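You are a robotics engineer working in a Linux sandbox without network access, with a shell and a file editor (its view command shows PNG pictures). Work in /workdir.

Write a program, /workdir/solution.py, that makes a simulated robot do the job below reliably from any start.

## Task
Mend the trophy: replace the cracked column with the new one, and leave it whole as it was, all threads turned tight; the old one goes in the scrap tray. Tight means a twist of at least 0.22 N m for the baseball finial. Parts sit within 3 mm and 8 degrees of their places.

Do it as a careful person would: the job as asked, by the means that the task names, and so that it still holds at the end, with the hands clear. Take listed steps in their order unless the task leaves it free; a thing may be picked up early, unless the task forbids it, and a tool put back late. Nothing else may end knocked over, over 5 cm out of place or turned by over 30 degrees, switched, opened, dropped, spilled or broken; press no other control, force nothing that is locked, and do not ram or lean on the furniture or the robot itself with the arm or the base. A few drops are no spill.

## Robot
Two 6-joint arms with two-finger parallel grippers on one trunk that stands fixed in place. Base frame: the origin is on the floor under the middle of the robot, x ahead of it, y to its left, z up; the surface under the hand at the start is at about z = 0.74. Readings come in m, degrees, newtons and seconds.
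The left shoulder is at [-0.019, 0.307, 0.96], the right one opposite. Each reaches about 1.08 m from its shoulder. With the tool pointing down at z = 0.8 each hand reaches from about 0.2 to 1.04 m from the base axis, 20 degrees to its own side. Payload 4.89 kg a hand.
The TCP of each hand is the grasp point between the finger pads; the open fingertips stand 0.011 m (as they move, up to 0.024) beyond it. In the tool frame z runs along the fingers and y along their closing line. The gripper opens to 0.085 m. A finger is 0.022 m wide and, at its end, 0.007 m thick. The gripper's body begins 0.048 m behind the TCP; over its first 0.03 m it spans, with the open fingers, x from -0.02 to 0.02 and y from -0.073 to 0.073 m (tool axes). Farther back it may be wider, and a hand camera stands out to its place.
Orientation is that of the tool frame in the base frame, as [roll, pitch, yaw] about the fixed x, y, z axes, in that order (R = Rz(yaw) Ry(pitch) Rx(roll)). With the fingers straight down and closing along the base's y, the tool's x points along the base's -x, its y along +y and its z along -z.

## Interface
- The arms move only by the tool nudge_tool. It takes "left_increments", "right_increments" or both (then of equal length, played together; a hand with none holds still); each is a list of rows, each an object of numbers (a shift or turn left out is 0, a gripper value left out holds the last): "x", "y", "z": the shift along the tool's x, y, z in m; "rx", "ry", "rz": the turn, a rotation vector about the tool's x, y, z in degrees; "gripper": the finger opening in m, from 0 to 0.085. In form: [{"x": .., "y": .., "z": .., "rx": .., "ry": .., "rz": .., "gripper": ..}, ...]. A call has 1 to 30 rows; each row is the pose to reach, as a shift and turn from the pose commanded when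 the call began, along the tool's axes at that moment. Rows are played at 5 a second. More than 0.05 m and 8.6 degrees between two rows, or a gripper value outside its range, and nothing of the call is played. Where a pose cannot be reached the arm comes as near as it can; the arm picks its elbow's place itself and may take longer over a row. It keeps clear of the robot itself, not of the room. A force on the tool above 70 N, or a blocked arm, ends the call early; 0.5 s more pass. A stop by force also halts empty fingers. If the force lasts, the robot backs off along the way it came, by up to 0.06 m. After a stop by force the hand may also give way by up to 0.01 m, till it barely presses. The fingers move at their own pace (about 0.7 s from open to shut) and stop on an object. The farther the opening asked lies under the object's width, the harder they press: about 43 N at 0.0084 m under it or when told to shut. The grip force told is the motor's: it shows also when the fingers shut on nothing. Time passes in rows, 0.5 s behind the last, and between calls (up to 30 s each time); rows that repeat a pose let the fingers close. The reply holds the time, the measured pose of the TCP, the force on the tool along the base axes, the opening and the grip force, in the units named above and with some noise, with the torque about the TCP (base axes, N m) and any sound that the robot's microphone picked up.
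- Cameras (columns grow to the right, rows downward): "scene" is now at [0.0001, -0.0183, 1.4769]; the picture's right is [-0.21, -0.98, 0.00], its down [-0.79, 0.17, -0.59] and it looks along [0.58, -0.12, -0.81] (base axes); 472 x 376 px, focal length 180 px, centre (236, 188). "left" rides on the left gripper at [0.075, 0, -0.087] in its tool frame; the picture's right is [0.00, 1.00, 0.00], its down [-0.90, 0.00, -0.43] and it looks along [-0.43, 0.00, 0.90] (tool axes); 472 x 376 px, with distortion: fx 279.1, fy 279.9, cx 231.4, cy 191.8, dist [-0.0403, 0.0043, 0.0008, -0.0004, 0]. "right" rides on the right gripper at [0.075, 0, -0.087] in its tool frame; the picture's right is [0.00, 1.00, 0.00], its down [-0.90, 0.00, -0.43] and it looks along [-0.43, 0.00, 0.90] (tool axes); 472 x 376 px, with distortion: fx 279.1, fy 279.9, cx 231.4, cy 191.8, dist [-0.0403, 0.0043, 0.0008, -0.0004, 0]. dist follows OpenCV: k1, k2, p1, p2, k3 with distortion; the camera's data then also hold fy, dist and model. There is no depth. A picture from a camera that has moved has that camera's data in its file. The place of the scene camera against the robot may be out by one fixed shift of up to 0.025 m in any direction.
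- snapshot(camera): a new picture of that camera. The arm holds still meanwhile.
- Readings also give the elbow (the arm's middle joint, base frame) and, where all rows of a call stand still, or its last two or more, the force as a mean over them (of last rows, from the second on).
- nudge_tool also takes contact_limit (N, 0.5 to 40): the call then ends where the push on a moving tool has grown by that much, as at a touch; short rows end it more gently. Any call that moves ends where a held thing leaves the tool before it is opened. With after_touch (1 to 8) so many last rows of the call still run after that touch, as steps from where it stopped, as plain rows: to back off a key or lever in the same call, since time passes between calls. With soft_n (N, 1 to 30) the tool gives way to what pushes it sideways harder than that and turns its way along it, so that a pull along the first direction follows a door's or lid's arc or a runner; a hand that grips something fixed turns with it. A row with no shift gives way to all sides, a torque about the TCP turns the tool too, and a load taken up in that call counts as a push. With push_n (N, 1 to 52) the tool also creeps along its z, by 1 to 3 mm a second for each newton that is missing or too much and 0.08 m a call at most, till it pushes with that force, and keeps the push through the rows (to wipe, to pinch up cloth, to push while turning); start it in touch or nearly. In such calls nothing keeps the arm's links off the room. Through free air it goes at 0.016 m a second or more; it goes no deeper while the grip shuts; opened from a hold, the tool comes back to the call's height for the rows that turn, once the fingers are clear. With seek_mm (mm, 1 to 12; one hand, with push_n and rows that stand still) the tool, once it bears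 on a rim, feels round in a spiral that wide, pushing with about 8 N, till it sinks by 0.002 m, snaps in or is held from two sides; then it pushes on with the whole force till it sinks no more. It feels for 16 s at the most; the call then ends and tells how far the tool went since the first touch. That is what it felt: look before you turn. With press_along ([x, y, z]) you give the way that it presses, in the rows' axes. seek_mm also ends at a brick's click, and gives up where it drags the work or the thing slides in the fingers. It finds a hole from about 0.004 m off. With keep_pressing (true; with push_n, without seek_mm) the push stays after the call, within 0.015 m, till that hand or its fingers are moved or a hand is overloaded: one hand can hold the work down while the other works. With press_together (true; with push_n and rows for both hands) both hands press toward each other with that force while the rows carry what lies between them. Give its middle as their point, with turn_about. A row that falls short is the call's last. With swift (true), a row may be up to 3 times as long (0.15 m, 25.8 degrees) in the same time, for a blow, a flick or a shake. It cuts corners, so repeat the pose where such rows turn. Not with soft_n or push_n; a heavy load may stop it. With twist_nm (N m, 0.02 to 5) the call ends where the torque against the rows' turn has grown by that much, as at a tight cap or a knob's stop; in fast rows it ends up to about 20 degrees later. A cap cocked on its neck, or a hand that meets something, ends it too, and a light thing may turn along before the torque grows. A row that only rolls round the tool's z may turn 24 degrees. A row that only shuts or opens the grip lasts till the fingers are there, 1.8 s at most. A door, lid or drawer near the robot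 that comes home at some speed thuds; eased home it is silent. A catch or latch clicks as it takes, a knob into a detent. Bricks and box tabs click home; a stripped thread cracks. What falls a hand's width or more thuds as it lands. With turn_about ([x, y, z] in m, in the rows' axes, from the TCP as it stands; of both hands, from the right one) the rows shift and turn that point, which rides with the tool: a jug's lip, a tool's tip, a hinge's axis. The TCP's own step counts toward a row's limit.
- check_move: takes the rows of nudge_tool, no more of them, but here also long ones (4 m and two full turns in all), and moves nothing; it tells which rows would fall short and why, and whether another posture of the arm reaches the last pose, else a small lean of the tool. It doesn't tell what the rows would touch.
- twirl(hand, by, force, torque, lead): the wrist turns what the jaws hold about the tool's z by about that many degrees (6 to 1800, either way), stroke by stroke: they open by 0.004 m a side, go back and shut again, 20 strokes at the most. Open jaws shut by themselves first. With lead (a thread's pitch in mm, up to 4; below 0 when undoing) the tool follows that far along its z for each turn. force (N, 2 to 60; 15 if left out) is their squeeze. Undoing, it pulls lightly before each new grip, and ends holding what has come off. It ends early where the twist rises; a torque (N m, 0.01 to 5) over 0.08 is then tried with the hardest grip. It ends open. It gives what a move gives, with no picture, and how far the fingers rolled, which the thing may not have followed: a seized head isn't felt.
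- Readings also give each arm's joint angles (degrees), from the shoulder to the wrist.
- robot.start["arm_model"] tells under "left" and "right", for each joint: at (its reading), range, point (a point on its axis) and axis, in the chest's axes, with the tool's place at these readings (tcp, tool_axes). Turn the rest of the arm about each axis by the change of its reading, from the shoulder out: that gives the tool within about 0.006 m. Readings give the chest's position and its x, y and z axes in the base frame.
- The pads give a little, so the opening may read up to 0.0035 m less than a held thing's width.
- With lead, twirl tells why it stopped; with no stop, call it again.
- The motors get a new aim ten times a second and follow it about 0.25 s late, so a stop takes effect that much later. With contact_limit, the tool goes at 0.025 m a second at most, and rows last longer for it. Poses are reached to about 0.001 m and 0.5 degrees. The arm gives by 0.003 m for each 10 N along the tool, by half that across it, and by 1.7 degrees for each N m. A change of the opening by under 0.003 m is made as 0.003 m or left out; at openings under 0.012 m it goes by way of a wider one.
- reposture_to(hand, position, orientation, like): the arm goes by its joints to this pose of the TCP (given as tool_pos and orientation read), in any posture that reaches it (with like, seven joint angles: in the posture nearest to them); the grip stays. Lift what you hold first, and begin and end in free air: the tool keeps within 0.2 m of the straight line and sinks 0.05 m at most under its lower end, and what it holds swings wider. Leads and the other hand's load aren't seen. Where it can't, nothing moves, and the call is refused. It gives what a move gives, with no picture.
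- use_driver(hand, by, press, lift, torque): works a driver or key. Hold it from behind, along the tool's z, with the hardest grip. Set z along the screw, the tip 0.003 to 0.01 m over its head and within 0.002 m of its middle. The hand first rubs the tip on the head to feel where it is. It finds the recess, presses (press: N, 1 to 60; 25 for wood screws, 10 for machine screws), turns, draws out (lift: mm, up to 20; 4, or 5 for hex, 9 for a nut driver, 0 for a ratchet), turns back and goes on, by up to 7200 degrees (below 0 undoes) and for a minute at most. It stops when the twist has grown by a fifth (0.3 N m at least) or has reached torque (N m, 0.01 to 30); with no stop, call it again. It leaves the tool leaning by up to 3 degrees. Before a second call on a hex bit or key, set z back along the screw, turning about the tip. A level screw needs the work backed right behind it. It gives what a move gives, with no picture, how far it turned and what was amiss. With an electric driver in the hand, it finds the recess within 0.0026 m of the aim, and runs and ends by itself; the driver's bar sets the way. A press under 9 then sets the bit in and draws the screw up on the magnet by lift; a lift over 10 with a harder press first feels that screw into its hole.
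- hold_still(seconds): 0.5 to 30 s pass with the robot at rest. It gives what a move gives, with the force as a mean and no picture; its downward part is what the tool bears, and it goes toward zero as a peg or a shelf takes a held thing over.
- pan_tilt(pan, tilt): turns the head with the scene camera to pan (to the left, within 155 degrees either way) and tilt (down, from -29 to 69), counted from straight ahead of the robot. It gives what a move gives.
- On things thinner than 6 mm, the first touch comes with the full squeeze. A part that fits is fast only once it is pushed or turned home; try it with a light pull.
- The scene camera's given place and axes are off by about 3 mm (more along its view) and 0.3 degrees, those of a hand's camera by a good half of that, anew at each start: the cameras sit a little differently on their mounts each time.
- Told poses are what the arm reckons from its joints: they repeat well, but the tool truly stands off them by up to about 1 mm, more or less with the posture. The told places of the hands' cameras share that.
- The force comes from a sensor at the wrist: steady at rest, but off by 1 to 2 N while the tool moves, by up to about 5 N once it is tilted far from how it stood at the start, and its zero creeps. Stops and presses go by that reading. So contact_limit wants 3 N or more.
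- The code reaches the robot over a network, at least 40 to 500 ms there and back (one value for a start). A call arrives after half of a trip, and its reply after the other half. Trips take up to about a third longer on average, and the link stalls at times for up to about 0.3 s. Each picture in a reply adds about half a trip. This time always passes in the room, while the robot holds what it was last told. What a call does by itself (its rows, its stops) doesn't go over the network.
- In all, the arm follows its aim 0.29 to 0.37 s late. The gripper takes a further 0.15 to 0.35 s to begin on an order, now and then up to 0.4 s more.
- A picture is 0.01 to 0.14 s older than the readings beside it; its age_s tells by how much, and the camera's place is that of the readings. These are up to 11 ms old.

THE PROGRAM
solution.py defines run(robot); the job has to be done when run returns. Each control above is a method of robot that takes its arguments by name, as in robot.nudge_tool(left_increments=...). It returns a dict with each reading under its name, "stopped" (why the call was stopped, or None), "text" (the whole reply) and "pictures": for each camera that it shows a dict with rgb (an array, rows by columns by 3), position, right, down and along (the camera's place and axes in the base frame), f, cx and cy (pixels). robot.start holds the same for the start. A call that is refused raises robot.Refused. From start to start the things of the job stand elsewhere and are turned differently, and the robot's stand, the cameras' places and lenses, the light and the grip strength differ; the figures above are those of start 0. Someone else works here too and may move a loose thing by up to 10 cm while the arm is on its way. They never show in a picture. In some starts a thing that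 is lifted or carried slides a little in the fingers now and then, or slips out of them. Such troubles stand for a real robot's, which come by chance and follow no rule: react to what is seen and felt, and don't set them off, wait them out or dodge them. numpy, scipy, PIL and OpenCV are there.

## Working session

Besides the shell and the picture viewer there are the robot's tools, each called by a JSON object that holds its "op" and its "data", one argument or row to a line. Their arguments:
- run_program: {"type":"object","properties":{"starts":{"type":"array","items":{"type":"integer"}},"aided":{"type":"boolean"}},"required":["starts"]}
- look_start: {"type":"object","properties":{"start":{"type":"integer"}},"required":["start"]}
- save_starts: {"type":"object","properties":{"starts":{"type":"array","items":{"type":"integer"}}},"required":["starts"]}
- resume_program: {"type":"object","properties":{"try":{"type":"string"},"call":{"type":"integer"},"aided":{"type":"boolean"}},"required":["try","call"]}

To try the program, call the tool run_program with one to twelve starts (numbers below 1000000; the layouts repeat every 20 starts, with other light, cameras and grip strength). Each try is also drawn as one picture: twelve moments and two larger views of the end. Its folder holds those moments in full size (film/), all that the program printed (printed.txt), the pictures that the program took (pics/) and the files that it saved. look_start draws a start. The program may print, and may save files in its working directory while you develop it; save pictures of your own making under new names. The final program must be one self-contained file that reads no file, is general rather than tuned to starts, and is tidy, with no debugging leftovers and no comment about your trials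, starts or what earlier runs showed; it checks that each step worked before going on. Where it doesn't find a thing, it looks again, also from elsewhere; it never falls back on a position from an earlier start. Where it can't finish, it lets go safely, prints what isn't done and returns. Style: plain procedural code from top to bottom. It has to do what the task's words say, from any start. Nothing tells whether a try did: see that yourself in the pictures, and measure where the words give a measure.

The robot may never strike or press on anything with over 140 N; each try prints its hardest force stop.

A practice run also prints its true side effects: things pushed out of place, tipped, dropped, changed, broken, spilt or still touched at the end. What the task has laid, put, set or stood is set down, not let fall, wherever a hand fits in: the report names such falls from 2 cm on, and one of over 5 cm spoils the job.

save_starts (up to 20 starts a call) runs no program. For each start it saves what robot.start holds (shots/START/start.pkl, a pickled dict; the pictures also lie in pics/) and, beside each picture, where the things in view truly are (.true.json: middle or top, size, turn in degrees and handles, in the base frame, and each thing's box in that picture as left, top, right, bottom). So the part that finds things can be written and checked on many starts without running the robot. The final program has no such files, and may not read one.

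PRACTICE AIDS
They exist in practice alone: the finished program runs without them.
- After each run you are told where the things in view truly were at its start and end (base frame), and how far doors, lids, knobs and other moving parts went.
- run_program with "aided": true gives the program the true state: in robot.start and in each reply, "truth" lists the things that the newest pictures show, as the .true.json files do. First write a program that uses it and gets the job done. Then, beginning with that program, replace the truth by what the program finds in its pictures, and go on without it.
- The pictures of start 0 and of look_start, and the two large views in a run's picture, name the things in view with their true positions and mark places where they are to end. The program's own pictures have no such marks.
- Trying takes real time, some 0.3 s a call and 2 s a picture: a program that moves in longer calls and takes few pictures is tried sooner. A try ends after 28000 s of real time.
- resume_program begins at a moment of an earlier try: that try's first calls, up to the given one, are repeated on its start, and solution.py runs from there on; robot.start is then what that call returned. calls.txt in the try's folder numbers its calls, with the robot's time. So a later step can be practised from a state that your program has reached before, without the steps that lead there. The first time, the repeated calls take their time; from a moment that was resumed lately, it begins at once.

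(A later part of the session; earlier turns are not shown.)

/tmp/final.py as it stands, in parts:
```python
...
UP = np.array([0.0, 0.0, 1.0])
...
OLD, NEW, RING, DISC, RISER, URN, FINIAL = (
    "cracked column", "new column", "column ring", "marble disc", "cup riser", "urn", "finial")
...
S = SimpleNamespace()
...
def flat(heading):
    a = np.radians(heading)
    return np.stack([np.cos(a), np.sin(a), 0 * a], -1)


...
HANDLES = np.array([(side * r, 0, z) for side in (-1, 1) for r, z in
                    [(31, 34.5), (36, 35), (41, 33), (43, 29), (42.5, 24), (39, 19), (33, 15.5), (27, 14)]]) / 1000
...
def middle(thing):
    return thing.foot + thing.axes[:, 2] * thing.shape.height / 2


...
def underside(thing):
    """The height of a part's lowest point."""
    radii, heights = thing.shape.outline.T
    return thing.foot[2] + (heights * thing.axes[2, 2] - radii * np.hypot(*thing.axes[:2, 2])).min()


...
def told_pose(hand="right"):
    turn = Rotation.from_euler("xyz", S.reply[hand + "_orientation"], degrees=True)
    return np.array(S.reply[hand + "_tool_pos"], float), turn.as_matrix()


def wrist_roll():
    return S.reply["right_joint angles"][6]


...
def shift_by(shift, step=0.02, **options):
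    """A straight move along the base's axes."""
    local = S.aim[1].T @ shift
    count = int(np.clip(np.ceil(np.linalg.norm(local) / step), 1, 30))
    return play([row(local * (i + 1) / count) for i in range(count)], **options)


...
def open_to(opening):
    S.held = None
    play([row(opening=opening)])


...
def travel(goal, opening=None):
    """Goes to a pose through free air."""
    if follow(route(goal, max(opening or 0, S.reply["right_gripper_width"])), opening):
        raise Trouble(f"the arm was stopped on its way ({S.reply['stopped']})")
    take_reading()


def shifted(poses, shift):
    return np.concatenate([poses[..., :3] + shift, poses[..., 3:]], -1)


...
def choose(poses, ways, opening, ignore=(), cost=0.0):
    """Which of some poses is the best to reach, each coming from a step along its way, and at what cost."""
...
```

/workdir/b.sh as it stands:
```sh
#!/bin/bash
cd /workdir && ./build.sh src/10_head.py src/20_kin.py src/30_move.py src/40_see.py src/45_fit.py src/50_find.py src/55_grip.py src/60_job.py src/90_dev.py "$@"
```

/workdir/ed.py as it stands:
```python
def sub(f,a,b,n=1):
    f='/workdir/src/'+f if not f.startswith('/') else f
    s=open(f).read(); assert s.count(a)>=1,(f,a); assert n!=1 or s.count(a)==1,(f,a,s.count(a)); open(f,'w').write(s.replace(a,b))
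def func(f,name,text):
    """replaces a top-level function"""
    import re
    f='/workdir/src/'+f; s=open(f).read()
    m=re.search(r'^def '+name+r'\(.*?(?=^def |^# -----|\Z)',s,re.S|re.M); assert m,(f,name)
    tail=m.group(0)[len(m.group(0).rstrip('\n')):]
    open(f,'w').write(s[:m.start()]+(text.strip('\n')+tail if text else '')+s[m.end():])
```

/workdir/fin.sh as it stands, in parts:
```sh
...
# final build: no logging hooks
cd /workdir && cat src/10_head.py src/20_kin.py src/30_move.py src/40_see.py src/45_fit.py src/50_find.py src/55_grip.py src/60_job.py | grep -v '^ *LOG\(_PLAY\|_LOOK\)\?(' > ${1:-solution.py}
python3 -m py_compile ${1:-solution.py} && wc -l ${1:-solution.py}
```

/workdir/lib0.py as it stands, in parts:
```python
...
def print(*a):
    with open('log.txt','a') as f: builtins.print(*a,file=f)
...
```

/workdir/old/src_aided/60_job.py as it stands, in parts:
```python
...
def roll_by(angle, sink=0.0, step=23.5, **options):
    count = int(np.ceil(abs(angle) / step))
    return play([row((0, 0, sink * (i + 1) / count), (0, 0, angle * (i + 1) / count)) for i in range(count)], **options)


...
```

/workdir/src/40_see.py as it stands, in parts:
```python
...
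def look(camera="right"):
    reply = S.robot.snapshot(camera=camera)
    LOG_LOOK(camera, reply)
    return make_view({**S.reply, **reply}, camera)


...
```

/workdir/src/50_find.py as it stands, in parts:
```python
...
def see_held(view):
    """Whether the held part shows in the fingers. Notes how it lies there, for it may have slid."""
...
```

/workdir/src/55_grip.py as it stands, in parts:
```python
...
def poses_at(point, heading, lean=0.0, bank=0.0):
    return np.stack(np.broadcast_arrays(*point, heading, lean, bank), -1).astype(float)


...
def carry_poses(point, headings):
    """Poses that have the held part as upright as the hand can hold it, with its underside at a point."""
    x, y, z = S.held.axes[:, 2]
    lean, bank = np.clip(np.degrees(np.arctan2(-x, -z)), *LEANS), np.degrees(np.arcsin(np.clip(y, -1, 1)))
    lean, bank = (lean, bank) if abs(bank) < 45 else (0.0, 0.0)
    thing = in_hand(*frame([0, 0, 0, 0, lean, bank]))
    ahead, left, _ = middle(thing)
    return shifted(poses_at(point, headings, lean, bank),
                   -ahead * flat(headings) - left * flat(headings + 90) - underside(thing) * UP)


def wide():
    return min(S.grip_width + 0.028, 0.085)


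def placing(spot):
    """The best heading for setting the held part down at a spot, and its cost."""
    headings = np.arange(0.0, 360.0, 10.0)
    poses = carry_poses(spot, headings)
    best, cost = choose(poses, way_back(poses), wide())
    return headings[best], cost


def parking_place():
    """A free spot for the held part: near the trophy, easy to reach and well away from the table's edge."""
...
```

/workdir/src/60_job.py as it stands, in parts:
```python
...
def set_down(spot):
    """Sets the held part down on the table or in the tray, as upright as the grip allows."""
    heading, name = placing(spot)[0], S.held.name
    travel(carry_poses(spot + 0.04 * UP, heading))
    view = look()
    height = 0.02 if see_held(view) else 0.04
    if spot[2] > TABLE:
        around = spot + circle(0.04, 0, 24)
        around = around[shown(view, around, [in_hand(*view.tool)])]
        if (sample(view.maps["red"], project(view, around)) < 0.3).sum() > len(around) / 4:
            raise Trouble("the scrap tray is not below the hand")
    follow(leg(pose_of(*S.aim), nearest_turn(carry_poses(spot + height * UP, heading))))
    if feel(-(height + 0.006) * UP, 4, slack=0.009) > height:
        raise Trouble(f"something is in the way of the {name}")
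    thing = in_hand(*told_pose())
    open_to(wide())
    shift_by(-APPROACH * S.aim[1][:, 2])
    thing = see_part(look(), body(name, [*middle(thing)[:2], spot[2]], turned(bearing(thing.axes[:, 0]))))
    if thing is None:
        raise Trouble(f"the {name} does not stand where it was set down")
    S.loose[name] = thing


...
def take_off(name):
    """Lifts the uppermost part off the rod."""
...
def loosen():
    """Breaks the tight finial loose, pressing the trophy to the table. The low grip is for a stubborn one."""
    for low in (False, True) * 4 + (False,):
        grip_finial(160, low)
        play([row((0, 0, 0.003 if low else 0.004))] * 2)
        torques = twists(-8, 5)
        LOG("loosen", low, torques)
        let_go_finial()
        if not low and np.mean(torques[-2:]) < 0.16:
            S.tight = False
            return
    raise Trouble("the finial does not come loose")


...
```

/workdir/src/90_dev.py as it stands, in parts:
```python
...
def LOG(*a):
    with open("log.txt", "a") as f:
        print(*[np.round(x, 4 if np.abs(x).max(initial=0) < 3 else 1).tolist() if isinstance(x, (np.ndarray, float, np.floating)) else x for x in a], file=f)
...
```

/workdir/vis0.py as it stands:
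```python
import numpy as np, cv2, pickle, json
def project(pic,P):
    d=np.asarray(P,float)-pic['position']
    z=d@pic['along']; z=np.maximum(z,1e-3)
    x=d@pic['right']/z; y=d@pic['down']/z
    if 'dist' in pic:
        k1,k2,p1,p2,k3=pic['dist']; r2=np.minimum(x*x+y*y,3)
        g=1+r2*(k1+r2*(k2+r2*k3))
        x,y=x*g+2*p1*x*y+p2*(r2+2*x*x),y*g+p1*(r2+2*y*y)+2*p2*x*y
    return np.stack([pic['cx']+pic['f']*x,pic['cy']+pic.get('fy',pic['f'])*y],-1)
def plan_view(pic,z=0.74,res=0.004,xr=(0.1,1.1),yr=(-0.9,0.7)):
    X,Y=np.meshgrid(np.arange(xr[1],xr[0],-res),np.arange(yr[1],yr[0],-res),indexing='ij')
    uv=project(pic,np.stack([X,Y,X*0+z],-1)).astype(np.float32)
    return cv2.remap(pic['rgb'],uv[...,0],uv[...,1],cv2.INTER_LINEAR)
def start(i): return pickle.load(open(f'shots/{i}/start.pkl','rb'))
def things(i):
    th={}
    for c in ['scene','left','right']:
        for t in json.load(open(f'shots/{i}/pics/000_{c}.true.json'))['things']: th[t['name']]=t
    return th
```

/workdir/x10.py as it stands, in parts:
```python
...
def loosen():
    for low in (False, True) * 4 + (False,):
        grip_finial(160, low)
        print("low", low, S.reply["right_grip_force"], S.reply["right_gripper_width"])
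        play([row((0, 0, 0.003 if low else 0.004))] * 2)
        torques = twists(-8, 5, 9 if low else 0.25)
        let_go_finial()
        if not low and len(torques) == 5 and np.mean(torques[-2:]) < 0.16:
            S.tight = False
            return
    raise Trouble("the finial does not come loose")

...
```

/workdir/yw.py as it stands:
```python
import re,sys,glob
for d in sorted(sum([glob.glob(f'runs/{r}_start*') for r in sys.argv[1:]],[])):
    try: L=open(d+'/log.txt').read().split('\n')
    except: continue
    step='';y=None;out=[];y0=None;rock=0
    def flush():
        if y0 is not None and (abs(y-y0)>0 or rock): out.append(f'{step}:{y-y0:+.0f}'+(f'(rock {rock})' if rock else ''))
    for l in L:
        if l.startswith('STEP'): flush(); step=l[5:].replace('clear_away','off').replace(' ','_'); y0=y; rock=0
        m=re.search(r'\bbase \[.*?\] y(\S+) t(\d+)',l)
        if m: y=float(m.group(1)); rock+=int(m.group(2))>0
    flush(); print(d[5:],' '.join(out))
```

```bash
cd /workdir; cat mock.py
```

```text
"""kinematic mock with a painter renderer and chance troubles"""
import sys,os,copy,numpy as np,pickle,importlib.util,time,cv2,traceback,io,contextlib
from types import SimpleNamespace as NS
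from scipy.spatial.transform import Rotation as Rot
import vis0
def load():
    spec=importlib.util.spec_from_file_location('sol','/workdir/solution.py'); M=importlib.util.module_from_spec(spec); spec.loader.exec_module(M); return M
COL={'gold':(205,160,60),'dark':(62,72,92),'blue':(35,55,130),'white':(215,218,228),None:(120,120,125)}
def lathe_quads(shape,n=28):
    o=shape.outline; a=np.arange(n+1)*2*np.pi/n; Q=[];dark=[]
    for k,((r0,z0),(r1,z1)) in enumerate(zip(o,o[1:])):
        m=max(1,int(abs(z1-z0)/0.008))
        for j in range(m):
            ra,rb=r0+(r1-r0)*j/m,r0+(r1-r0)*(j+1)/m; za,zb=z0+(z1-z0)*j/m,z0+(z1-z0)*(j+1)/m
            P=lambda r,z,a:np.stack([r*np.cos(a),r*np.sin(a),z+0*a],-1)
            Q.append(np.stack([P(ra,za,a[:-1]),P(ra,za,a[1:]),P(rb,zb,a[1:]),P(rb,zb,a[:-1])],1))
            dark+=[0.55 if min(r0,r1)==0 else (0.6 if shape.colour in('dark','blue') and 0.004<abs(z1-z0)<0.005 else 1)]*n
    return np.vstack(Q),np.array(dark)
def box_quads(lo,hi,cell=0.012):
    Q=[]
    for ax in range(3):
        u,v=(ax+1)%3,(ax+2)%3
        us,vs=[np.linspace(lo[k],hi[k],int((hi[k]-lo[k])/cell)+2) for k in (u,v)]
        for side,w in ((-1,lo[ax]),(1,hi[ax])):
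            for u0,u1 in zip(us,us[1:]):
                for v0,v1 in zip(vs,vs[1:]):
                    q=np.zeros((4,3)); q[:,ax]=w; q[:,u]=[u0,u1,u1,u0]; q[:,v]=[v0,v0,v1,v1]; Q.append(q[::side])
    return np.array(Q)
class Mock:
    class Refused(Exception): pass
    def __init__(s,i,seed,slip,move):
        s.M=M=load(); s.rng=np.random.default_rng(seed); s.slip,s.move=slip,move
        s.start=dict(vis0.start(i)); th=vis0.things(i)
        s.r={k:v for k,v in s.start.items() if k not in('pictures',)}
        s.p=np.array(s.r['right_tool_pos']); s.R=Rot.from_euler('xyz',s.r['right_orientation'],degrees=True).as_matrix()
        s.w=0.085; s.held=None; s.t=0; s.out=0.0; s.ev=[]; s.pics=0; s.calls=0; s.tight=True; s.mingap=1; s.minroom=1
        W=M.S; W.arm=M.measure_arm(s.start); W.unscrewed=0; W.held=None
        b=th['trophy base']; W.trophy=np.array([*b['centre'][:2],b['yaw']]); W.stack=[M.OLD,M.RING,M.DISC,M.RISER,M.URN,M.FINIAL]; s.urnyaw=b['yaw']
        W.table=W.leaflet=W.tray=None; W.loose={}; W.table_tone={}; W.mounting=np.zeros(6)
        v=M.make_view(s.start,'scene'); W.table=M.find_table(v); W.leaflet=M.find_leaflet(v); W.tray=M.find_tray(v)
        c=th['new column']['centre'] if 'new column' in th else NEWAT[i]
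        W.loose={M.NEW:M.body(M.NEW,[c[0],c[1],0.74])}
        pos,ax=M.camera_of(s.start['pictures']['right']); s.cam=s.R.T@(pos-s.p),s.R.T@ax
        s.mount=np.r_[s.rng.normal(0,0.001,3),s.rng.normal(0,0.002,3)]; s.sceneoff=s.rng.normal(0,0.006,3)
        s.mesh={n:lathe_quads(sh) for n,sh in M.SHAPES.items()}
        H=[]
        for half in np.split(M.HANDLES,2):
            for a,b2 in zip(half,half[1:]):
                for t in (0,.33,.67): q=a+t*(b2-a); H.append(box_quads(q-0.002,q+0.002))
        H=np.vstack(H); s.mesh[M.URN]=(np.vstack([s.mesh[M.URN][0],H]),np.r_[s.mesh[M.URN][1],np.ones(len(H))])
        s.base=box_quads([-.065,-.045,0],[.065,.045,.032],0.006)
        s.tray=np.vstack([box_quads([-.07,-.085,0],[.07,.085,.004],0.008)]+[box_quads([x-.002,-.085,0],[x+.002,.085,.03]) for x in(-.068,.068)]+[box_quads([-.07,y-.002,0],[.07,y+.002,.03]) for y in(-.083,.083)])
        s.pic0=s.start['pictures']; s.start['pictures']={c:s.render(c) for c in('scene','right')}
    def note(s,*a): s.ev.append('%d:'%s.t+' '.join(map(str,a))); s.log('MOCK',*a)
    def log(s,*a):
        with open('log.txt','a') as f: print(*a,file=f)
    def bodies(s):
        M=s.M; B=M.trophy_bodies()+list(M.S.loose.values())
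        for b in B:
            if b.name==M.URN and M.URN in M.S.stack: b.axes=M.turned(s.urnyaw)
        return B+([s.inhand()] if s.held else [])
    def inhand(s): return s.M.body(s.held.name,s.p+s.R@s.held.foot,s.R@s.held.axes)
    def render(s,cam):
        M=s.M; W=M.S; pic=dict(s.pic0[cam])
        if cam=='right':
            ax=s.R@s.cam[1]; pic.update(position=s.p+s.R@s.cam[0],right=ax[:,0],down=ax[:,1],along=ax[:,2])
        pos,ax=M.camera_of(pic)
        v=NS(position=pos,axes=ax,focal=np.array([pic['f'],pic.get('fy',pic['f'])]),centre=np.array([pic['cx'],pic['cy']]),dist=np.array(pic.get('dist',np.zeros(5))))
        if cam=='right': M.remount(v,s.mount)
        else: v.position=v.position+s.sceneoff
        K=3; im=np.zeros((376*K,472*K,3),np.uint8); im[:]=(150,105,50)
        def paint(Q,C,sort=True,shade=True):
            n=M.unit(np.cross(Q[:,2]-Q[:,0],Q[:,3]-Q[:,1])); c=Q.mean(1); d=v.position-c; z=(Q-v.position)@v.axes[:,2]
            px=M.project(v,Q); keep=((n*d).sum(1)>0)&(z.min(1)>0.015)&(np.abs(px-[236,188]).max(-1).min(1)<330)&(np.abs(px).max((1,2))<900)
            if shade: C=C*(0.55+0.35*np.maximum(n@M.unit(np.array([-.3,.2,.9])),0)+0.15*np.maximum((n*M.unit(d)).sum(1),0))[:,None]
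            idx=np.flatnonzero(keep); idx=idx[np.argsort(-np.linalg.norm(d[idx],axis=1))]
            P=np.round(((px+0.5)*K-0.5)*16).astype(np.int32); C=np.clip(C,0,255).astype(int).tolist()
            for k in idx: cv2.fillConvexPoly(im,P[k],C[k],cv2.LINE_8,4)
        if not hasattr(s,'tab'):
            g=M.table_grid(0.02).reshape(-1,3)+[0.01,0.01,0]
            s.tab=g[:,None]+0.0101*np.array([[-1,-1,0],[1,-1,0],[1,1,0],[-1,1,0]])
        paint(s.tab,np.tile((150.,145,135),(len(s.tab),1)),shade=False)
        Q=[];C=[]
        def add(q,foot,axes,col,dark=None): Q.append(foot+q@axes.T); C.append(np.outer(np.ones(len(q)) if dark is None else dark,col))
        for b in s.bodies():
            if b.shape is None: add(s.base,b.foot,b.axes,COL['white'])
            else: add(s.mesh[b.name][0],b.foot,b.axes,(62,72,92) if b.name==M.OLD else COL[b.shape.colour],s.mesh[b.name][1])
        add(s.tray,np.r_[W.tray[:2],.74],M.turned(W.tray[2]),(170,38,38))
        if W.leaflet is not None:
            A=M.turned(W.leaflet[2]); add(box_quads([-.21,0,-.002],[.21,.327,0],0.02),np.r_[W.leaflet[:2],.74]-A[:,1]*M.LEAFLET[1]/2,A@Rot.from_euler('x',54,degrees=True).as_matrix(),(235,238,250))
        tip=M.finger_reach(s.w)
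        for y0,y1 in((s.w/2,s.w/2+.007),(-s.w/2-.007,-s.w/2)): add(box_quads([-.011,y0,tip-.05],[.011,y1,tip],0.006),s.p,s.R,(40,40,42))
        paint(np.vstack(Q),np.vstack(C))
        im=cv2.GaussianBlur(cv2.resize(im,(472,376),interpolation=cv2.INTER_AREA).astype(np.float32),(0,0),0.6)
        pic['rgb']=np.clip(im+s.rng.normal(0,1.5,im.shape),0,255).astype(np.uint8); return pic
    def snapshot(s,camera):
        s.pics+=1; s.t+=0.4; return dict(s.r,pictures={camera:s.render(camera)})
    def pan_tilt(s,**k): return dict(s.r)
    def stacktop(s):
        M=s.M; return 0.74+0.037+sum(M.SHAPES[n].height for n in M.S.stack)
    def onrod(s,b): return np.linalg.norm(b.foot[:2]-s.M.S.trophy[:2])<0.004 and b.foot[2]<0.959 and s.M.tilt(b)<20
    def floor(s,b):
        M=s.M
        if s.onrod(b): return 0.955 if b.name==M.FINIAL else s.stacktop()
        if np.linalg.norm(b.foot[:2]-M.S.trophy[:2])<b.shape.width/2 and b.foot[2]>0.95: return 0.959
        return 0.744 if max(M.box_gaps(M.middle(b),M.S.tray,M.TRAY)[:2])<0 else 0.74
    def standing(s,b): return s.M.flipped(b) if b.shape.two_faced and b.axes[2,2]<0 else b
    def lay(s,name,xy,tip,yaw):
        M=s.M; b=M.body(name,np.zeros(3),M.turned(yaw)@Rot.from_euler('y',tip,degrees=True).as_matrix())
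        b.foot+=[*(xy-M.middle(b)[:2]),0]; b.foot[2]+=(0.744 if max(M.box_gaps(M.middle(b),M.S.tray,M.TRAY)[:2])<0 else 0.74)-M.underside(b); M.S.loose[name]=b
    def spot(s,name,near,r):
        M=s.M
        for k in range(500):
            xy=near[:2]+s.rng.uniform(-1,1,2)*r*(1+k/100)/1.42
            if M.distance(np.r_[xy,0.75],['table',name])>0.032 and M.inland(np.r_[xy,0.75])>0.04: return xy
    LIE={'new column':[0,90,90],'cracked column':[0,90,90],'column ring':[0],'marble disc':[0],'cup riser':[0,105,180],'urn':[0,65,120],'finial':[0,82,82]}
    def release(s,fall=False):
        M=s.M; W=M.S; b=s.standing(s.inhand()); s.held=None; n=b.name
        if s.onrod(b):
            W.stack.append(n); gap=b.foot[2]-s.stacktop()+b.shape.height
            if n==M.URN: s.urnyaw=M.bearing(b.axes[:,0])
            if n==M.FINIAL: W.unscrewed=0.008; s.tight=False
            elif gap>0.003: s.note('let fall on rod',n,round(gap,4))
        elif fall: s.lay(n,s.spot(n,b.foot,0.06),s.rng.choice(s.LIE[n]),s.rng.uniform(0,360)); s.note('landed',n,M.middle(W.loose[n]).round(3),round(M.tilt(W.loose[n])))
        else:
            gap=M.underside(b)-s.floor(b)
            if gap>0.003: s.note('let fall',n,round(gap,4))
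            t=M.tilt(b); up=t<25
            if not up: s.note('set down tilted',n,round(t))
            s.lay(n,M.middle(b)[:2],0 if up else min([x for x in s.LIE[n] if x] or [0],key=lambda x:abs(x-t)),M.bearing(b.axes[:,0 if up else 2]))
    def grip(s,w):
        M=s.M; W=M.S
        if s.held and w>s.w+0.003: s.release()
        s.fin=False
        if s.held: return
        if w<s.w:
            for b in s.bodies():
                if b.name not in s.LIE: continue
                pts=np.vstack([M.circle(r,h,48) for r,h in zip(b.shape.radii[::3],b.shape.heights[::3])]); L=(b.foot+pts@b.axes.T-s.p)@s.R
                L=L[(np.abs(L[:,0])<0.011)&(L[:,2]<M.finger_reach(w+0.01))&(L[:,2]>-0.03)]
                if len(L) and np.abs(L[:,1]).max()<s.w/2+0.002 and np.ptp(L[:,1])>w and (b.name in W.loose or b.name==W.stack[-1]):
                    s.w=np.ptp(L[:,1])-0.002; off=(L[:,1].max()+L[:,1].min())/2
                    if abs(off)>0.003: s.note('off-centre grip',b.name,round(off,4))
                    if b.name==M.FINIAL and b.name in W.stack and W.unscrewed<0.0079: s.fin=True; return
                    s.held=M.body(b.name,s.R.T@(b.foot-s.p)-[0,off,0],s.R.T@b.axes)
                    W.loose.pop(b.name) if b.name in W.loose else W.stack.pop(); return
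        s.w=w
    fin=False
    def nudge_tool(s,right_increments=None,left_increments=None,**kw):
        M=s.M; W=M.S; stop=None; rows=right_increments or []; assert len(rows)<=30; s.calls+=1
        p0,R0=s.p,s.R; F=[0,0,0]; T=[0,0,0]
        if s.fin and not hasattr(s,'z0'): s.z0=0
        for r in rows:
            p=p0+R0@[r['x'],r['y'],r['z']]; R=R0@Rot.from_rotvec([r['rx'],r['ry'],r['rz']],degrees=True).as_matrix()
            rv=Rot.from_matrix(s.R.T@R).as_rotvec(degrees=True); d=np.linalg.norm(p-s.p)
            if d>0.05 or not(np.linalg.norm(rv)<=8.6 or (abs(rv[2])<=24 and np.hypot(*rv[:2])<0.1 and d<0.001)): s.note('REFUSED',d,rv); raise s.Refused('row')
            s.t+=max(0.2,d/0.025 if 'contact_limit' in kw else 0)
            a=s.p; s.R=R; n=int(d/0.0005)+1 if 'contact_limit' in kw else 1
            for k in range(1,n+1):
                q=s.p; s.p=a+(p-a)*k/n; down=s.p[2]<q[2]-1e-6
                if s.held and down:
                    b=s.standing(s.inhand())
                    if M.underside(b)<s.floor(b)-0.0015:
                        stop='force'; 
                        if 'contact_limit' not in kw: s.note('RAM with',b.name)
                if down and not s.fin and M.FINIAL in W.stack and np.linalg.norm(s.p[:2]-W.trophy[:2])<0.005 and s.p[2]-M.finger_reach(s.w)<0.942: stop='force'
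                if stop: break
            if s.held and s.held.name==M.FINIAL and s.onrod(s.inhand()) and rv[2]>1 and s.inhand().foot[2]<0.9555:
                s.release(); s.fin=True; W.unscrewed=0.00789
            if s.fin:
                W.unscrewed=W.unscrewed-rv[2]/360*0.00125
                if rv[2]<0 and W.unscrewed<0.0001: T=[0,0,0.4]
                if W.unscrewed<=0: W.unscrewed=0; T=[0,0,0.45]; s.tight=True; stop='twist' if 'twist_nm' in kw else None
                elif W.unscrewed>=0.008:
                    W.unscrewed=0.008; s.w+=0.01; s.grip(s.w-0.02)
                elif r['z']<-0.001 and not rv[2]: F=[0,0,-4]
            pose=M.pose_of(s.p,s.R); room,roll,_=M.arm_at(pose); s.minroom=min(s.minroom,room)
            if not(abs(roll)<175 and abs(roll-s.r['right_joint angles'][6])<60): s.note('ROLL',round(float(roll)),round(s.r['right_joint angles'][6]))
            s.r['right_joint angles']=[0]*6+[float(roll)]
            if 'gripper' in r: s.grip(r['gripper'])
            near=[b.name for b in W.loose.values() if np.linalg.norm(M.middle(b)-s.p)<0.045]+['trophy']*bool(np.linalg.norm(s.p[:2]-W.trophy[:2])<0.035)
            W.held=s.held; g=M.clearance(pose,s.w,near+['table']*bool(s.held),loaded=bool(s.held)); W.held=None
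            if g<s.mingap: s.mingap=g; s.where=round(s.t)
            if s.held and d>0.002 and not stop:
                if s.rng.random()<s.slip: s.note('SLIP',s.held.name); s.release(True); s.w=max(s.w-0.01,0)
                elif s.rng.random()<s.slip*3 and not s.onrod(s.inhand()):
                    b=M.move_bodies([s.held],s.rng.normal(0,0.0015,3)*[1,0,1],[0,s.rng.normal(0,0.04),0],M.middle(s.held))[0]; s.held=b; s.log('MOCK slide')
            if d>0.01 and W.loose and s.rng.random()<s.move:
                n=s.rng.choice(list(W.loose)); b=W.loose[n]
                if np.linalg.norm(M.middle(b)-s.p)>0.1 and n!=M.OLD: s.lay(n,s.spot(n,b.foot,0.1),M.tilt(b),M.bearing(b.axes[:,0])+s.rng.normal(0,15)); s.note('MOVED',n,(M.middle(W.loose[n])-M.middle(b)).round(3))
            if stop: break
        s.t+=0.8
        s.r.update({'right_tool_pos':s.p.tolist(),'right_orientation':Rot.from_matrix(s.R).as_euler('xyz',degrees=True).tolist(),'right_gripper_width':float(s.w),'stopped':stop,'clock':round(s.t,1),'right_mean force':F,'right_force':F,'right_wrist_torque':T,'text':''})
        return dict(s.r)
NEWAT={}
if __name__=='__main__':
    slip,move=float(sys.argv[1]),float(sys.argv[2])
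    for i in map(int,sys.argv[3:]):
        os.chdir('/workdir'); m=Mock(i%20,i,slip,move); P=load(); M=m.M
        os.system(f'rm -rf /tmp/mock/{i}'); os.makedirs(f'/tmp/mock/{i}'); os.chdir(f'/tmp/mock/{i}'); t=time.process_time(); out=io.StringIO()
        try:
            with contextlib.redirect_stdout(out): P.run(m)
        except Exception: print(i,traceback.format_exc()[-900:])
        W=M.S; ok=W.stack==[M.NEW,M.RING,M.DISC,M.RISER,M.URN,M.FINIAL] and W.unscrewed==0 and m.tight and abs(M.wrap(m.urnyaw-W.trophy[2],180))<6 and abs(M.underside(W.loose[M.OLD])-0.744)<1e-3
        print(i,'OK' if ok else 'FAIL','sim',round(m.t),'calls',m.calls,'pics',m.pics,'cpu',round(time.process_time()-t),'room',round(m.minroom,3),'gap',round(m.mingap,3),m.where,'|','; '.join(m.ev)[:600],'|',out.getvalue().replace('\n',' ').replace('The trophy is mended, and the cracked column is in the scrap tray.','done').replace('Mishap: the ','')[:600],flush=True)
```

```bash
cd /workdir; cat > /tmp/e.py <<'EOF'
import sys; sys.path.insert(0,'/workdir')
from ed import *
func('60_job.py','twists','''
def twists(angle, count, limit=np.inf, **options):
    """Turns in small steps, till the torque passes a limit at the latest. Gives the torque after each step."""
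    torques = []
    while len(torques) < count and max(torques, default=0) < limit and abs(wrist_roll() + angle) < 168:
        roll_by(angle, **options)
        torques.append(abs(S.reply["right_wrist_torque"][2]))
    return torques
''')
sub('60_job.py','''    """Breaks the tight finial loose, pressing the trophy to the table. The low grip is for a stubborn one."""''',
'''    """Breaks the tight finial loose, pressing the trophy to the table. A stubborn one would turn the whole
    trophy along, and is taken in the low grip, which presses harder."""''')
sub('60_job.py','''        torques = twists(-8, 5)
''','''        torques = twists(-8, 5, np.inf if low else 0.25)
''')
sub('60_job.py','''        if not low and np.mean(torques[-2:]) < 0.16:''','''        if not low and len(torques) == 5 and np.mean(torques[-2:]) < 0.16:''')
sub('60_job.py','''    height = 0.02 if see_held(view) else 0.04''','''    height = 0.02 if see_held(view) and not S.in_doubt else 0.04''')
sub('55_grip.py','''    ahead, left, _ = middle(thing)
    return shifted(poses_at(point, headings, lean, bank),
                   -ahead * flat(headings) - left * flat(headings + 90) - underside(thing) * UP)''',
'''    ahead, left, _ = middle(thing)
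    lowest = underside(thing)
    if thing.name == URN:
        lowest = min(lowest, thing.foot[2] + (HANDLES @ thing.axes[2]).min() - 0.003)
    return shifted(poses_at(point, headings, lean, bank),
                   -ahead * flat(headings) - left * flat(headings + 90) - lowest * UP)''')
EOF
python3 /tmp/e.py; cat runs/020_start211/printed.txt; ls runs/020_start211/pics | wc -l; cat h17.py
```

```text
Mishap: the urn slipped out of the fingers.
Mishap: the urn was not found.
Mishap: the urn was not found.
Mishap: the urn was not found.
Stopped: the urn was not found. Not done: scrapping the cracked column, mounting the new column, mounting the column ring, mounting the marble disc, mounting the cup riser, mounting the urn, mounting the finial, the last tightening and check.
126
from v2 import *
import json
v=get(sorted(glob.glob('runs/017_start47/*set_down*.pkl'))[0]); cam=S.camera
d=sys.argv[1]; ims=[]
for f in sorted(glob.glob(d+'/pics/*_right.json'))[int(sys.argv[2]):int(sys.argv[3]) or None]:
    j=json.load(open(f)); p,a=camera_of(j); A=a@cam[1].T; P=p-A@cam[0]; pose=pose_of(P,A); room,roll,pts=arm_at(pose)
    print(f[-14:-11],pose[:3].round(3),pose[3:].round(0),'room %.3f roll %.0f'%(room,roll),'arm z',pts[:,2].round(3))
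    im=cv2.imread(f[:-5]+'.png'); cv2.putText(im,f[-14:-11],(5,25),0,0.9,(255,255,255),2); ims.append(im)
sheet(ims,'my/a.png',4,0.68)
```

View /workdir/runs/020_start211/film.png

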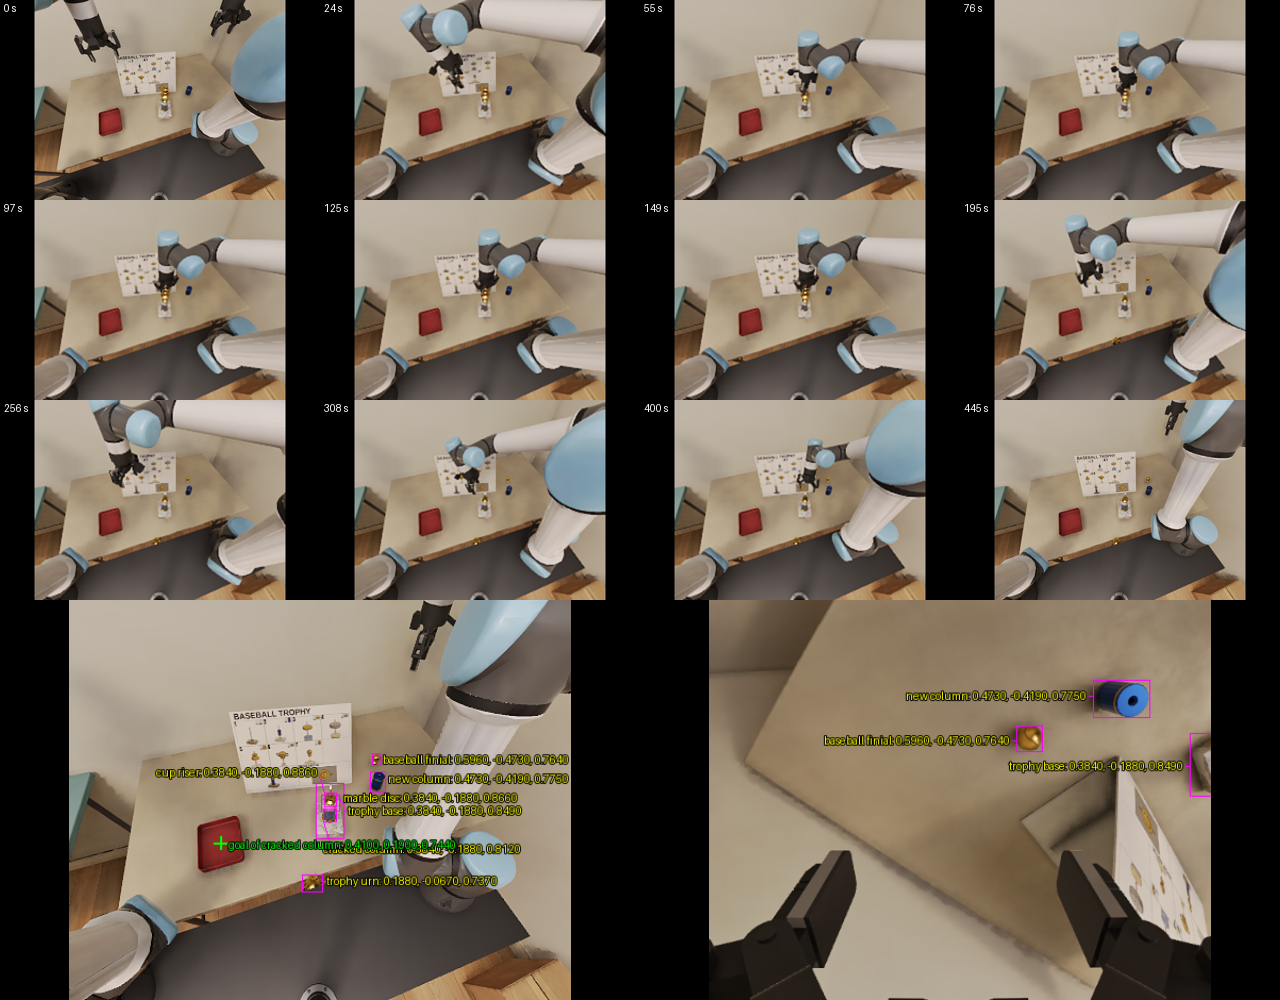

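```bash
cd /workdir; cat > x11.py <<'EOF'


TEST, TRIALS = URN, 5
_mend = mend
_full = [OLD, RING, DISC, RISER, URN, FINIAL]
def scrapped(): return True
def lost_parts(): return [name for name in [NEW] + _full if name not in S.stack and name not in S.loose]
def truth_of(name):
    key = {URN: "trophy urn", FINIAL: "baseball finial"}.get(name, name)
    t = {t["name"]: t for t in S.reply.get("truth", [])}.get(key)
    return (t["centre"], t["tilt"]) if t else None
def mend():
    global WHOLE
    rng = np.random.default_rng(int(abs(S.robot.start["right_tool_pos"][0]) * 1e5) + int(S.robot.start["right_force"][0] * 10) + 50)
    WHOLE = _full[:_full.index(TEST) + 1]
    _next = next_step
    def upto():
        if S.in_doubt: return regroup, S.in_doubt
        if lost_parts(): return search, lost_parts()[0]
        if len(S.stack) > len(WHOLE): return clear_away, S.stack[-1]
        return None, None
    globals()["next_step"] = upto
    _mend()
    globals()["next_step"] = _next
    S.unwanted = None
    for trial in range(TRIALS):
        S.tight = True
        try:
            take_off(TEST)
            spot = parking_place()
            heading = placing(spot)[0]
            height, lean = rng.uniform(0.06, 0.2), rng.choice([-60, -40, 0, 20, 40])
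            poses = poses_at(spot + height * UP, np.arange(0, 360, 10.), lean)
            pose = poses[choose(poses, 0.03 * UP, 0.085)[0]]
            travel(pose)
            open_to(wide())
            S.robot.hold_still(seconds=2)
        except Trouble as t:
            print("setup", t); height = lean = 0
        t0 = S.reply["clock"]
        LOG("TRIAL", trial)
        S.spot, S.in_doubt, S.mishaps = told_pose()[0], TEST, S.mishaps + 1
        shift_by(0.02 * UP)
        look(); print("trial", trial, round(height, 2), lean, truth_of(TEST))
        _mend()
        print("  back on after", round(S.reply["clock"] - t0), "s", truth_of(TEST))
EOF
./b.sh x11.py
```

```text
1836 solution.py
```

{"op": "run_program", "data": {
  "starts": [207,203,210,216],
  "aided": true
}}

```text
start 207: the program ran to its end; ended at 967 s after 460 calls; force stops 0; side effects: none; picture: runs/024_start207/film.png
truly, at the start (base frame, m): trophy base middle [0.348, -0.324, 0.849], turned -52.0 degrees; new column middle [0.475, -0.258, 0.775], turned 43.0 degrees; column ring middle [0.348, -0.323, 0.853], turned -52.0 degrees; marble disc middle [0.348, -0.323, 0.866], turned -52.0 degrees; cup riser middle [0.348, -0.323, 0.886], turned -52.0 degrees; trophy urn middle [0.348, -0.323, 0.923], turned -52.0 degrees; baseball finial middle [0.348, -0.323, 0.971], turned -52.0 degrees; cracked column middle [0.348, -0.323, 0.812], turned -52.0 degrees; scrap top [0.41, 0.09, 0.744], turned -90.0 degrees; scrap tray middle [0.41, 0.09, 0.755], turned -90.0 degrees
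truly, at the end (base frame, m): trophy base middle [0.345, -0.325, 0.849], turned -43.0 degrees; new column middle [0.475, -0.258, 0.775], turned 43.0 degrees; column ring middle [0.345, -0.325, 0.853], turned -32.0 degrees; marble disc middle [0.345, -0.326, 0.866], turned -31.0 degrees; cup riser middle [0.345, -0.325, 0.886], turned -31.0 degrees; trophy urn middle [0.345, -0.325, 0.923], turned -43.0 degrees; baseball finial middle [0.551, -0.391, 0.764], turned 24.0 degrees; cracked column middle [0.345, -0.325, 0.812], turned -40.0 degrees; scrap top [0.41, 0.09, 0.744], turned -90.0 degrees
trial 0 0.15 -60 ([0.486, -0.097, 0.762], 68)
Mishap: the urn slipped out of the fingers.
  back on after 164 s ([0.345, -0.325, 0.923], 0)
trial 1 0.12 20 ([0.517, -0.089, 0.762], 68)
  back on after 103 s ([0.345, -0.325, 0.923], 0)
trial 2 0.07 40 ([0.476, -0.113, 0.764], 0)
  back on after 72 s ([0.345, -0.325, 0.923], 0)
trial 3 0.09 0 ([0.46, -0.125, 0.762], 68)
  back on after 98 s ([0.345, -0.325, 0.923], 0)
trial 4 0.2 -40 ([0.638, -0.052, 0.762], 68)
  back on after 165 s ([0.345, -0.325, 0.923], 0)
The trophy is mended, and the cracked column is in the scrap tray.

start 203: the program ran to its end; ended at 911 s after 475 calls; force stops 0; side effects: none; picture: runs/024_start203/film.png
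truly, at the start (base frame, m): trophy base middle [0.453, -0.159, 0.849], turned -98.0 degrees; new column middle [0.353, -0.371, 0.775], turned -22.0 degrees; column ring middle [0.453, -0.159, 0.853], turned -98.0 degrees; marble disc middle [0.453, -0.159, 0.866], turned -98.0 degrees; cup riser middle [0.453, -0.159, 0.886], turned -98.0 degrees; trophy urn middle [0.453, -0.159, 0.923], turned -98.0 degrees; baseball finial middle [0.453, -0.159, 0.971], turned -98.0 degrees; cracked column middle [0.453, -0.159, 0.812], turned -98.0 degrees; scrap top [0.41, 0.24, 0.744], turned -90.0 degrees; scrap tray middle [0.41, 0.24, 0.755], turned -90.0 degrees
truly, at the end (base frame, m): trophy base middle [0.454, -0.158, 0.849], turned -98.0 degrees; new column middle [0.318, -0.384, 0.775], turned -33.0 degrees; column ring middle [0.454, -0.158, 0.853], turned -98.0 degrees; marble disc middle [0.454, -0.158, 0.866], turned -98.0 degrees; cup riser middle [0.454, -0.158, 0.886], turned -98.0 degrees; trophy urn middle [0.455, -0.158, 0.923], turned -97.0 degrees; baseball finial middle [0.332, -0.038, 0.764], turned -82.0 degrees; cracked column middle [0.454, -0.158, 0.812], turned -98.0 degrees; scrap top [0.41, 0.24, 0.744], turned -90.0 degrees; trophy leaflet middle [0.656, -0.214, 0.873], turned -88.0 degrees
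trial 0 0.08 40 ([0.481, -0.281, 0.764], 0)
  back on after 60 s ([0.455, -0.158, 0.923], 0)
trial 1 0.12 -40 ([0.361, -0.327, 0.764], 180)
Mishap: the urn does not stand where it was set down.
  back on after 145 s ([0.455, -0.158, 0.923], 0)
trial 2 0.09 -60 ([0.493, -0.281, 0.762], 68)
  back on after 101 s ([0.455, -0.159, 0.923], 0)
trial 3 0.13 20 ([0.463, -0.388, 0.762], 68)
  back on after 92 s ([0.455, -0.158, 0.923], 0)
trial 4 0.12 0 ([0.482, -0.504, 0.762], 68)
Mishap: the urn slipped out of the fingers.
Mishap: the urn slipped out of the fingers.
  back on after 198 s ([0.455, -0.158, 0.923], 0)
The trophy is mended, and the cracked column is in the scrap tray.

start 210: the program ran to its end; ended at 804 s after 333 calls; force stops 0; side effects: bt cup on the floor; picture: runs/024_start210/film.png
truly, at the start (base frame, m): trophy base middle [0.544, -0.128, 0.849], turned -113.0 degrees; new column middle [0.44, -0.251, 0.775], turned -77.0 degrees; column ring middle [0.544, -0.128, 0.853], turned -113.0 degrees; marble disc middle [0.544, -0.128, 0.866], turned -113.0 degrees; cup riser middle [0.544, -0.128, 0.886], turned -113.0 degrees; trophy urn middle [0.544, -0.128, 0.923], turned -113.0 degrees; baseball finial middle [0.544, -0.128, 0.971], turned -113.0 degrees; cracked column middle [0.544, -0.128, 0.812], turned -113.0 degrees; scrap top [0.51, 0.29, 0.744], turned -90.0 degrees
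truly, at the end (base frame, m): trophy base middle [0.543, -0.128, 0.849], turned -113.0 degrees; new column middle [0.44, -0.251, 0.775], turned -77.0 degrees; column ring middle [0.543, -0.128, 0.853], turned -113.0 degrees; marble disc middle [0.543, -0.128, 0.866], turned -113.0 degrees; cup riser middle [0.543, -0.128, 0.886], turned -113.0 degrees; trophy urn middle [0.265, -0.473, 0.024], turned 116.0 degrees; baseball finial middle [0.643, -0.284, 0.764], turned -96.0 degrees; cracked column middle [0.543, -0.128, 0.812], turned -113.0 degrees; scrap top [0.51, 0.29, 0.744], turned -90.0 degrees; scrap tray middle [0.51, 0.29, 0.755], turned -90.0 degrees
trial 0 0.07 40 ([0.45, 0.02, 0.764], 0)
  back on after 71 s ([0.544, -0.128, 0.923], 0)
trial 1 0.09 40 ([0.471, 0.038, 0.764], 0)
  back on after 69 s ([0.544, -0.128, 0.923], 0)
trial 2 0.19 0 ([0.444, 0.016, 0.764], 0)
  back on after 65 s ([0.544, -0.128, 0.923], 0)
trial 3 0.15 20 ([0.265, -0.473, 0.024], 180)
Mishap: the urn was not found.
Mishap: the urn was not found.
Mishap: the urn was not found.
Stopped: the urn was not found. Not done: mounting the cracked column, mounting the column ring, mounting the marble disc, mounting the cup riser, mounting the urn, the last tightening and check.

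start 216: the program ran to its end; ended at 865 s after 396 calls; force stops 0; side effects: none; picture: runs/024_start216/film.png
truly, at the start (base frame, m): trophy base middle [0.528, -0.223, 0.849], turned -115.0 degrees; new column middle [0.389, -0.073, 0.775], turned 6.0 degrees; column ring middle [0.528, -0.223, 0.853], turned -115.0 degrees; marble disc middle [0.528, -0.223, 0.866], turned -115.0 degrees; cup riser middle [0.528, -0.223, 0.886], turned -115.0 degrees; trophy urn middle [0.528, -0.223, 0.923], turned -115.0 degrees; baseball finial middle [0.528, -0.223, 0.971], turned -115.0 degrees; cracked column middle [0.528, -0.223, 0.812], turned -115.0 degrees; scrap top [0.41, 0.19, 0.744], turned -90.0 degrees
truly, at the end (base frame, m): 
trial 0 0.2 -60 ([0.702, -0.666, 0.764], 180)
Mishap: the urn is not where it was.
  back on after 146 s ([0.528, -0.223, 0.923], 0)
trial 1 0.15 -60 ([0.629, -0.459, 0.764], 0)
  back on after 63 s ([0.528, -0.223, 0.923], 0)
trial 2 0.2 0 ([0.619, -0.509, 0.762], 68)
  back on after 89 s ([0.529, -0.223, 0.923], 0)
trial 3 0.13 -60 None
Mishap: the urn was not found.
Mishap: the urn was not found.
Mishap: the urn was not found.
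Stopped: the urn was not found. Not done: mounting the cracked column, mounting the column ring, mounting the marble disc, mounting the cup riser, mounting the urn, the last tightening and check.
```

```bash
cd /workdir; grep -E "^(STEP|TROUBLE|TRIAL|identify|plan_grip)" runs/024_start203/log.txt | sed -n 1,60p | cut -c1-170; grep -h "real" runs/024_start2*/log.txt | awk '{print $NF, $(NF-2)}' | sort -n | tail -1
```

```text
STEP search new column
identify new column [0.3535, -0.3708, 0.7748] 0.2347 0.7397 0.8903999924659729 1.3505 0.4104
STEP clear_away finial
TRIAL 0
STEP regroup urn
STEP search urn
identify urn [0.481, -0.2808, 0.7641] 0.5674 0.7399 0.9269000291824341 1.6642 0.0
STEP mount urn
plan_grip urn 51.0 [0.5, -0.3, 0.8, 65.0, 0.0, 0.0] 0.0565 0.0825 True
TRIAL 1
STEP regroup urn
STEP search urn
identify urn [0.3611, -0.3271, 0.7643] 179.8 0.7402 0.8871999979019165 1.5304 0.0
STEP mount urn
plan_grip urn 1599.8 [0.4, -0.3, 0.8, -147.0, 40.1, 0.2] 0.0565 0.0825 False
TROUBLE the urn does not stand where it was set down
STEP regroup urn
STEP search urn
identify urn [0.507, -0.5235, 0.7623] 68.3 0.7383 0.8734999895095825 1.6943 0.0
STEP mount urn
plan_grip urn 537.9 [0.5, -0.5, 0.8, -130.0, 5.2, -28.1] 0.0565 0.0825 False
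plan_grip urn 5.5 [0.5, -0.5, 0.8, 356.0, 0.0, 0.0] 0.0565 0.0825 True
TRIAL 2
STEP regroup urn
STEP search urn
identify urn [0.4939, -0.2816, 0.7629] 68.3 0.7388 0.8769999742507935 1.6716 0.0
STEP mount urn
plan_grip urn 647.3 [0.5, -0.3, 0.8, -129.6, -4.4, -26.3] 0.0565 0.0825 False
plan_grip urn 6.1 [0.5, -0.5, 0.8, 359.0, 0.0, 0.0] 0.0565 0.0825 True
TRIAL 3
STEP regroup urn
STEP search urn
identify urn [0.4637, -0.3886, 0.7625] 68.0 0.7385 0.8828999996185303 1.7058 0.0
STEP mount urn
plan_grip urn 509.3 [0.5, -0.4, 0.8, -102.0, -66.8, 18.0] 0.0565 0.0825 False
plan_grip urn 9.5 [0.5, -0.3, 0.8, 39.1, 0.0, 0.0] 0.0565 0.0825 True
TRIAL 4
STEP regroup urn
STEP search urn
identify urn [0.4824, -0.5047, 0.7625] 68.1 0.7384 0.8726000189781189 1.689 0.0
STEP mount urn
plan_grip urn 464.0 [0.5, -0.5, 0.8, 80.5, -27.0, -18.0] 0.0565 0.0825 False
plan_grip urn 8.9 [0.5, -0.5, 0.8, -20.9, 0.0, 0.0] 0.0565 0.0825 True
TROUBLE the urn slipped out of the fingers
STEP regroup urn
STEP search urn
identify urn [0.3687, -0.4161, 0.7621] 67.9 0.7381 0.9147999882698059 1.6139 0.0
STEP mount urn
plan_grip urn 523.5 [0.4, -0.4, 0.8, -35.8, -26.5, -19.0] 0.0565 0.0825 False
plan_grip urn 11.8 [0.5, -0.5, 0.8, -118.7, 0.0, 0.0] 0.0565 0.0825 True
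TROUBLE the urn slipped out of the fingers
STEP regroup urn
STEP search urn
identify urn [0.4803, -0.4596, 0.764] 0.2976 0.7399 0.8747000098228455 1.7 0.0
STEP mount urn
plan_grip urn 41.2 [0.5, -0.5, 0.8, -17.0, 0.0, 0.0] 0.0565 0.0825 True
188 3643
```

```bash
cd /workdir; python3 yw.py 024 | cut -c1-200; grep -n "base \[" runs/024_start207/log.txt | cut -c1-120 | head -30
```

```text
024_start203 
024_start207 off_finial:+9(rock 3)
024_start210 
024_start216 off_finial:+1
4:      = base [0.348, -0.324, 0.849] y-52.0 t0; new column [0.475, -0.258, 0.775] y43.0 t0; column ring [0.348, -0.323,
42:      = base [0.347, -0.324, 0.849] y-51.0 t0; column ring [0.347, -0.324, 0.853] y-51.0 t0; disc [0.347, -0.324, 0.8
115:      = base [0.348, -0.324, 0.849] y-51.0 t0; finial [0.348, -0.324, 0.975] y-61.0 t0
119:      = base [0.347, -0.324, 0.849] y-51.0 t0; finial [0.347, -0.324, 0.975] y-61.0 t0
127:      = base [0.349, -0.323, 0.849] y-49.0 t0; column ring [0.349, -0.324, 0.853] y-38.0 t0; disc [0.349, -0.324, 0.
129:      = base [0.349, -0.323, 0.85] y-49.0 t0; urn [0.349, -0.323, 0.923] y-37.0 t0; cracked column [0.349, -0.323, 0
131:      = base [0.35, -0.323, 0.849] y-49.0 t0; column ring [0.349, -0.323, 0.853] y-37.0 t0; urn [0.349, -0.324, 0.92
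146:      = base [0.346, -0.324, 0.85] y-44.0 t1; column ring [0.346, -0.325, 0.854] y-32.0 t1; disc [0.346, -0.325, 0.8
148:      = base [0.346, -0.325, 0.85] y-44.0 t1; riser [0.347, -0.325, 0.887] y-31.0 t1; cracked column [0.345, -0.325,
150:      = base [0.346, -0.324, 0.85] y-44.0 t1; cracked column [0.346, -0.325, 0.813] y-40.0 t1
152:      = base [0.345, -0.325, 0.849] y-43.0 t0; column ring [0.345, -0.325, 0.853] y-32.0 t0; disc [0.345, -0.325, 0.
157:      = base [0.345, -0.324, 0.85] y-43.0 t0; urn [0.346, -0.324, 0.923] y-31.0 t0; finial [0.346, -0.323, 0.979] y-
159:      = base [0.345, -0.325, 0.85] y-43.0 t0; urn [0.345, -0.325, 0.923] y-31.0 t0; finial [0.345, -0.323, 0.981] y-
161:      = base [0.345, -0.325, 0.849] y-43.0 t0; disc [0.345, -0.326, 0.866] y-31.0 t0; riser [0.345, -0.326, 0.886] y
```

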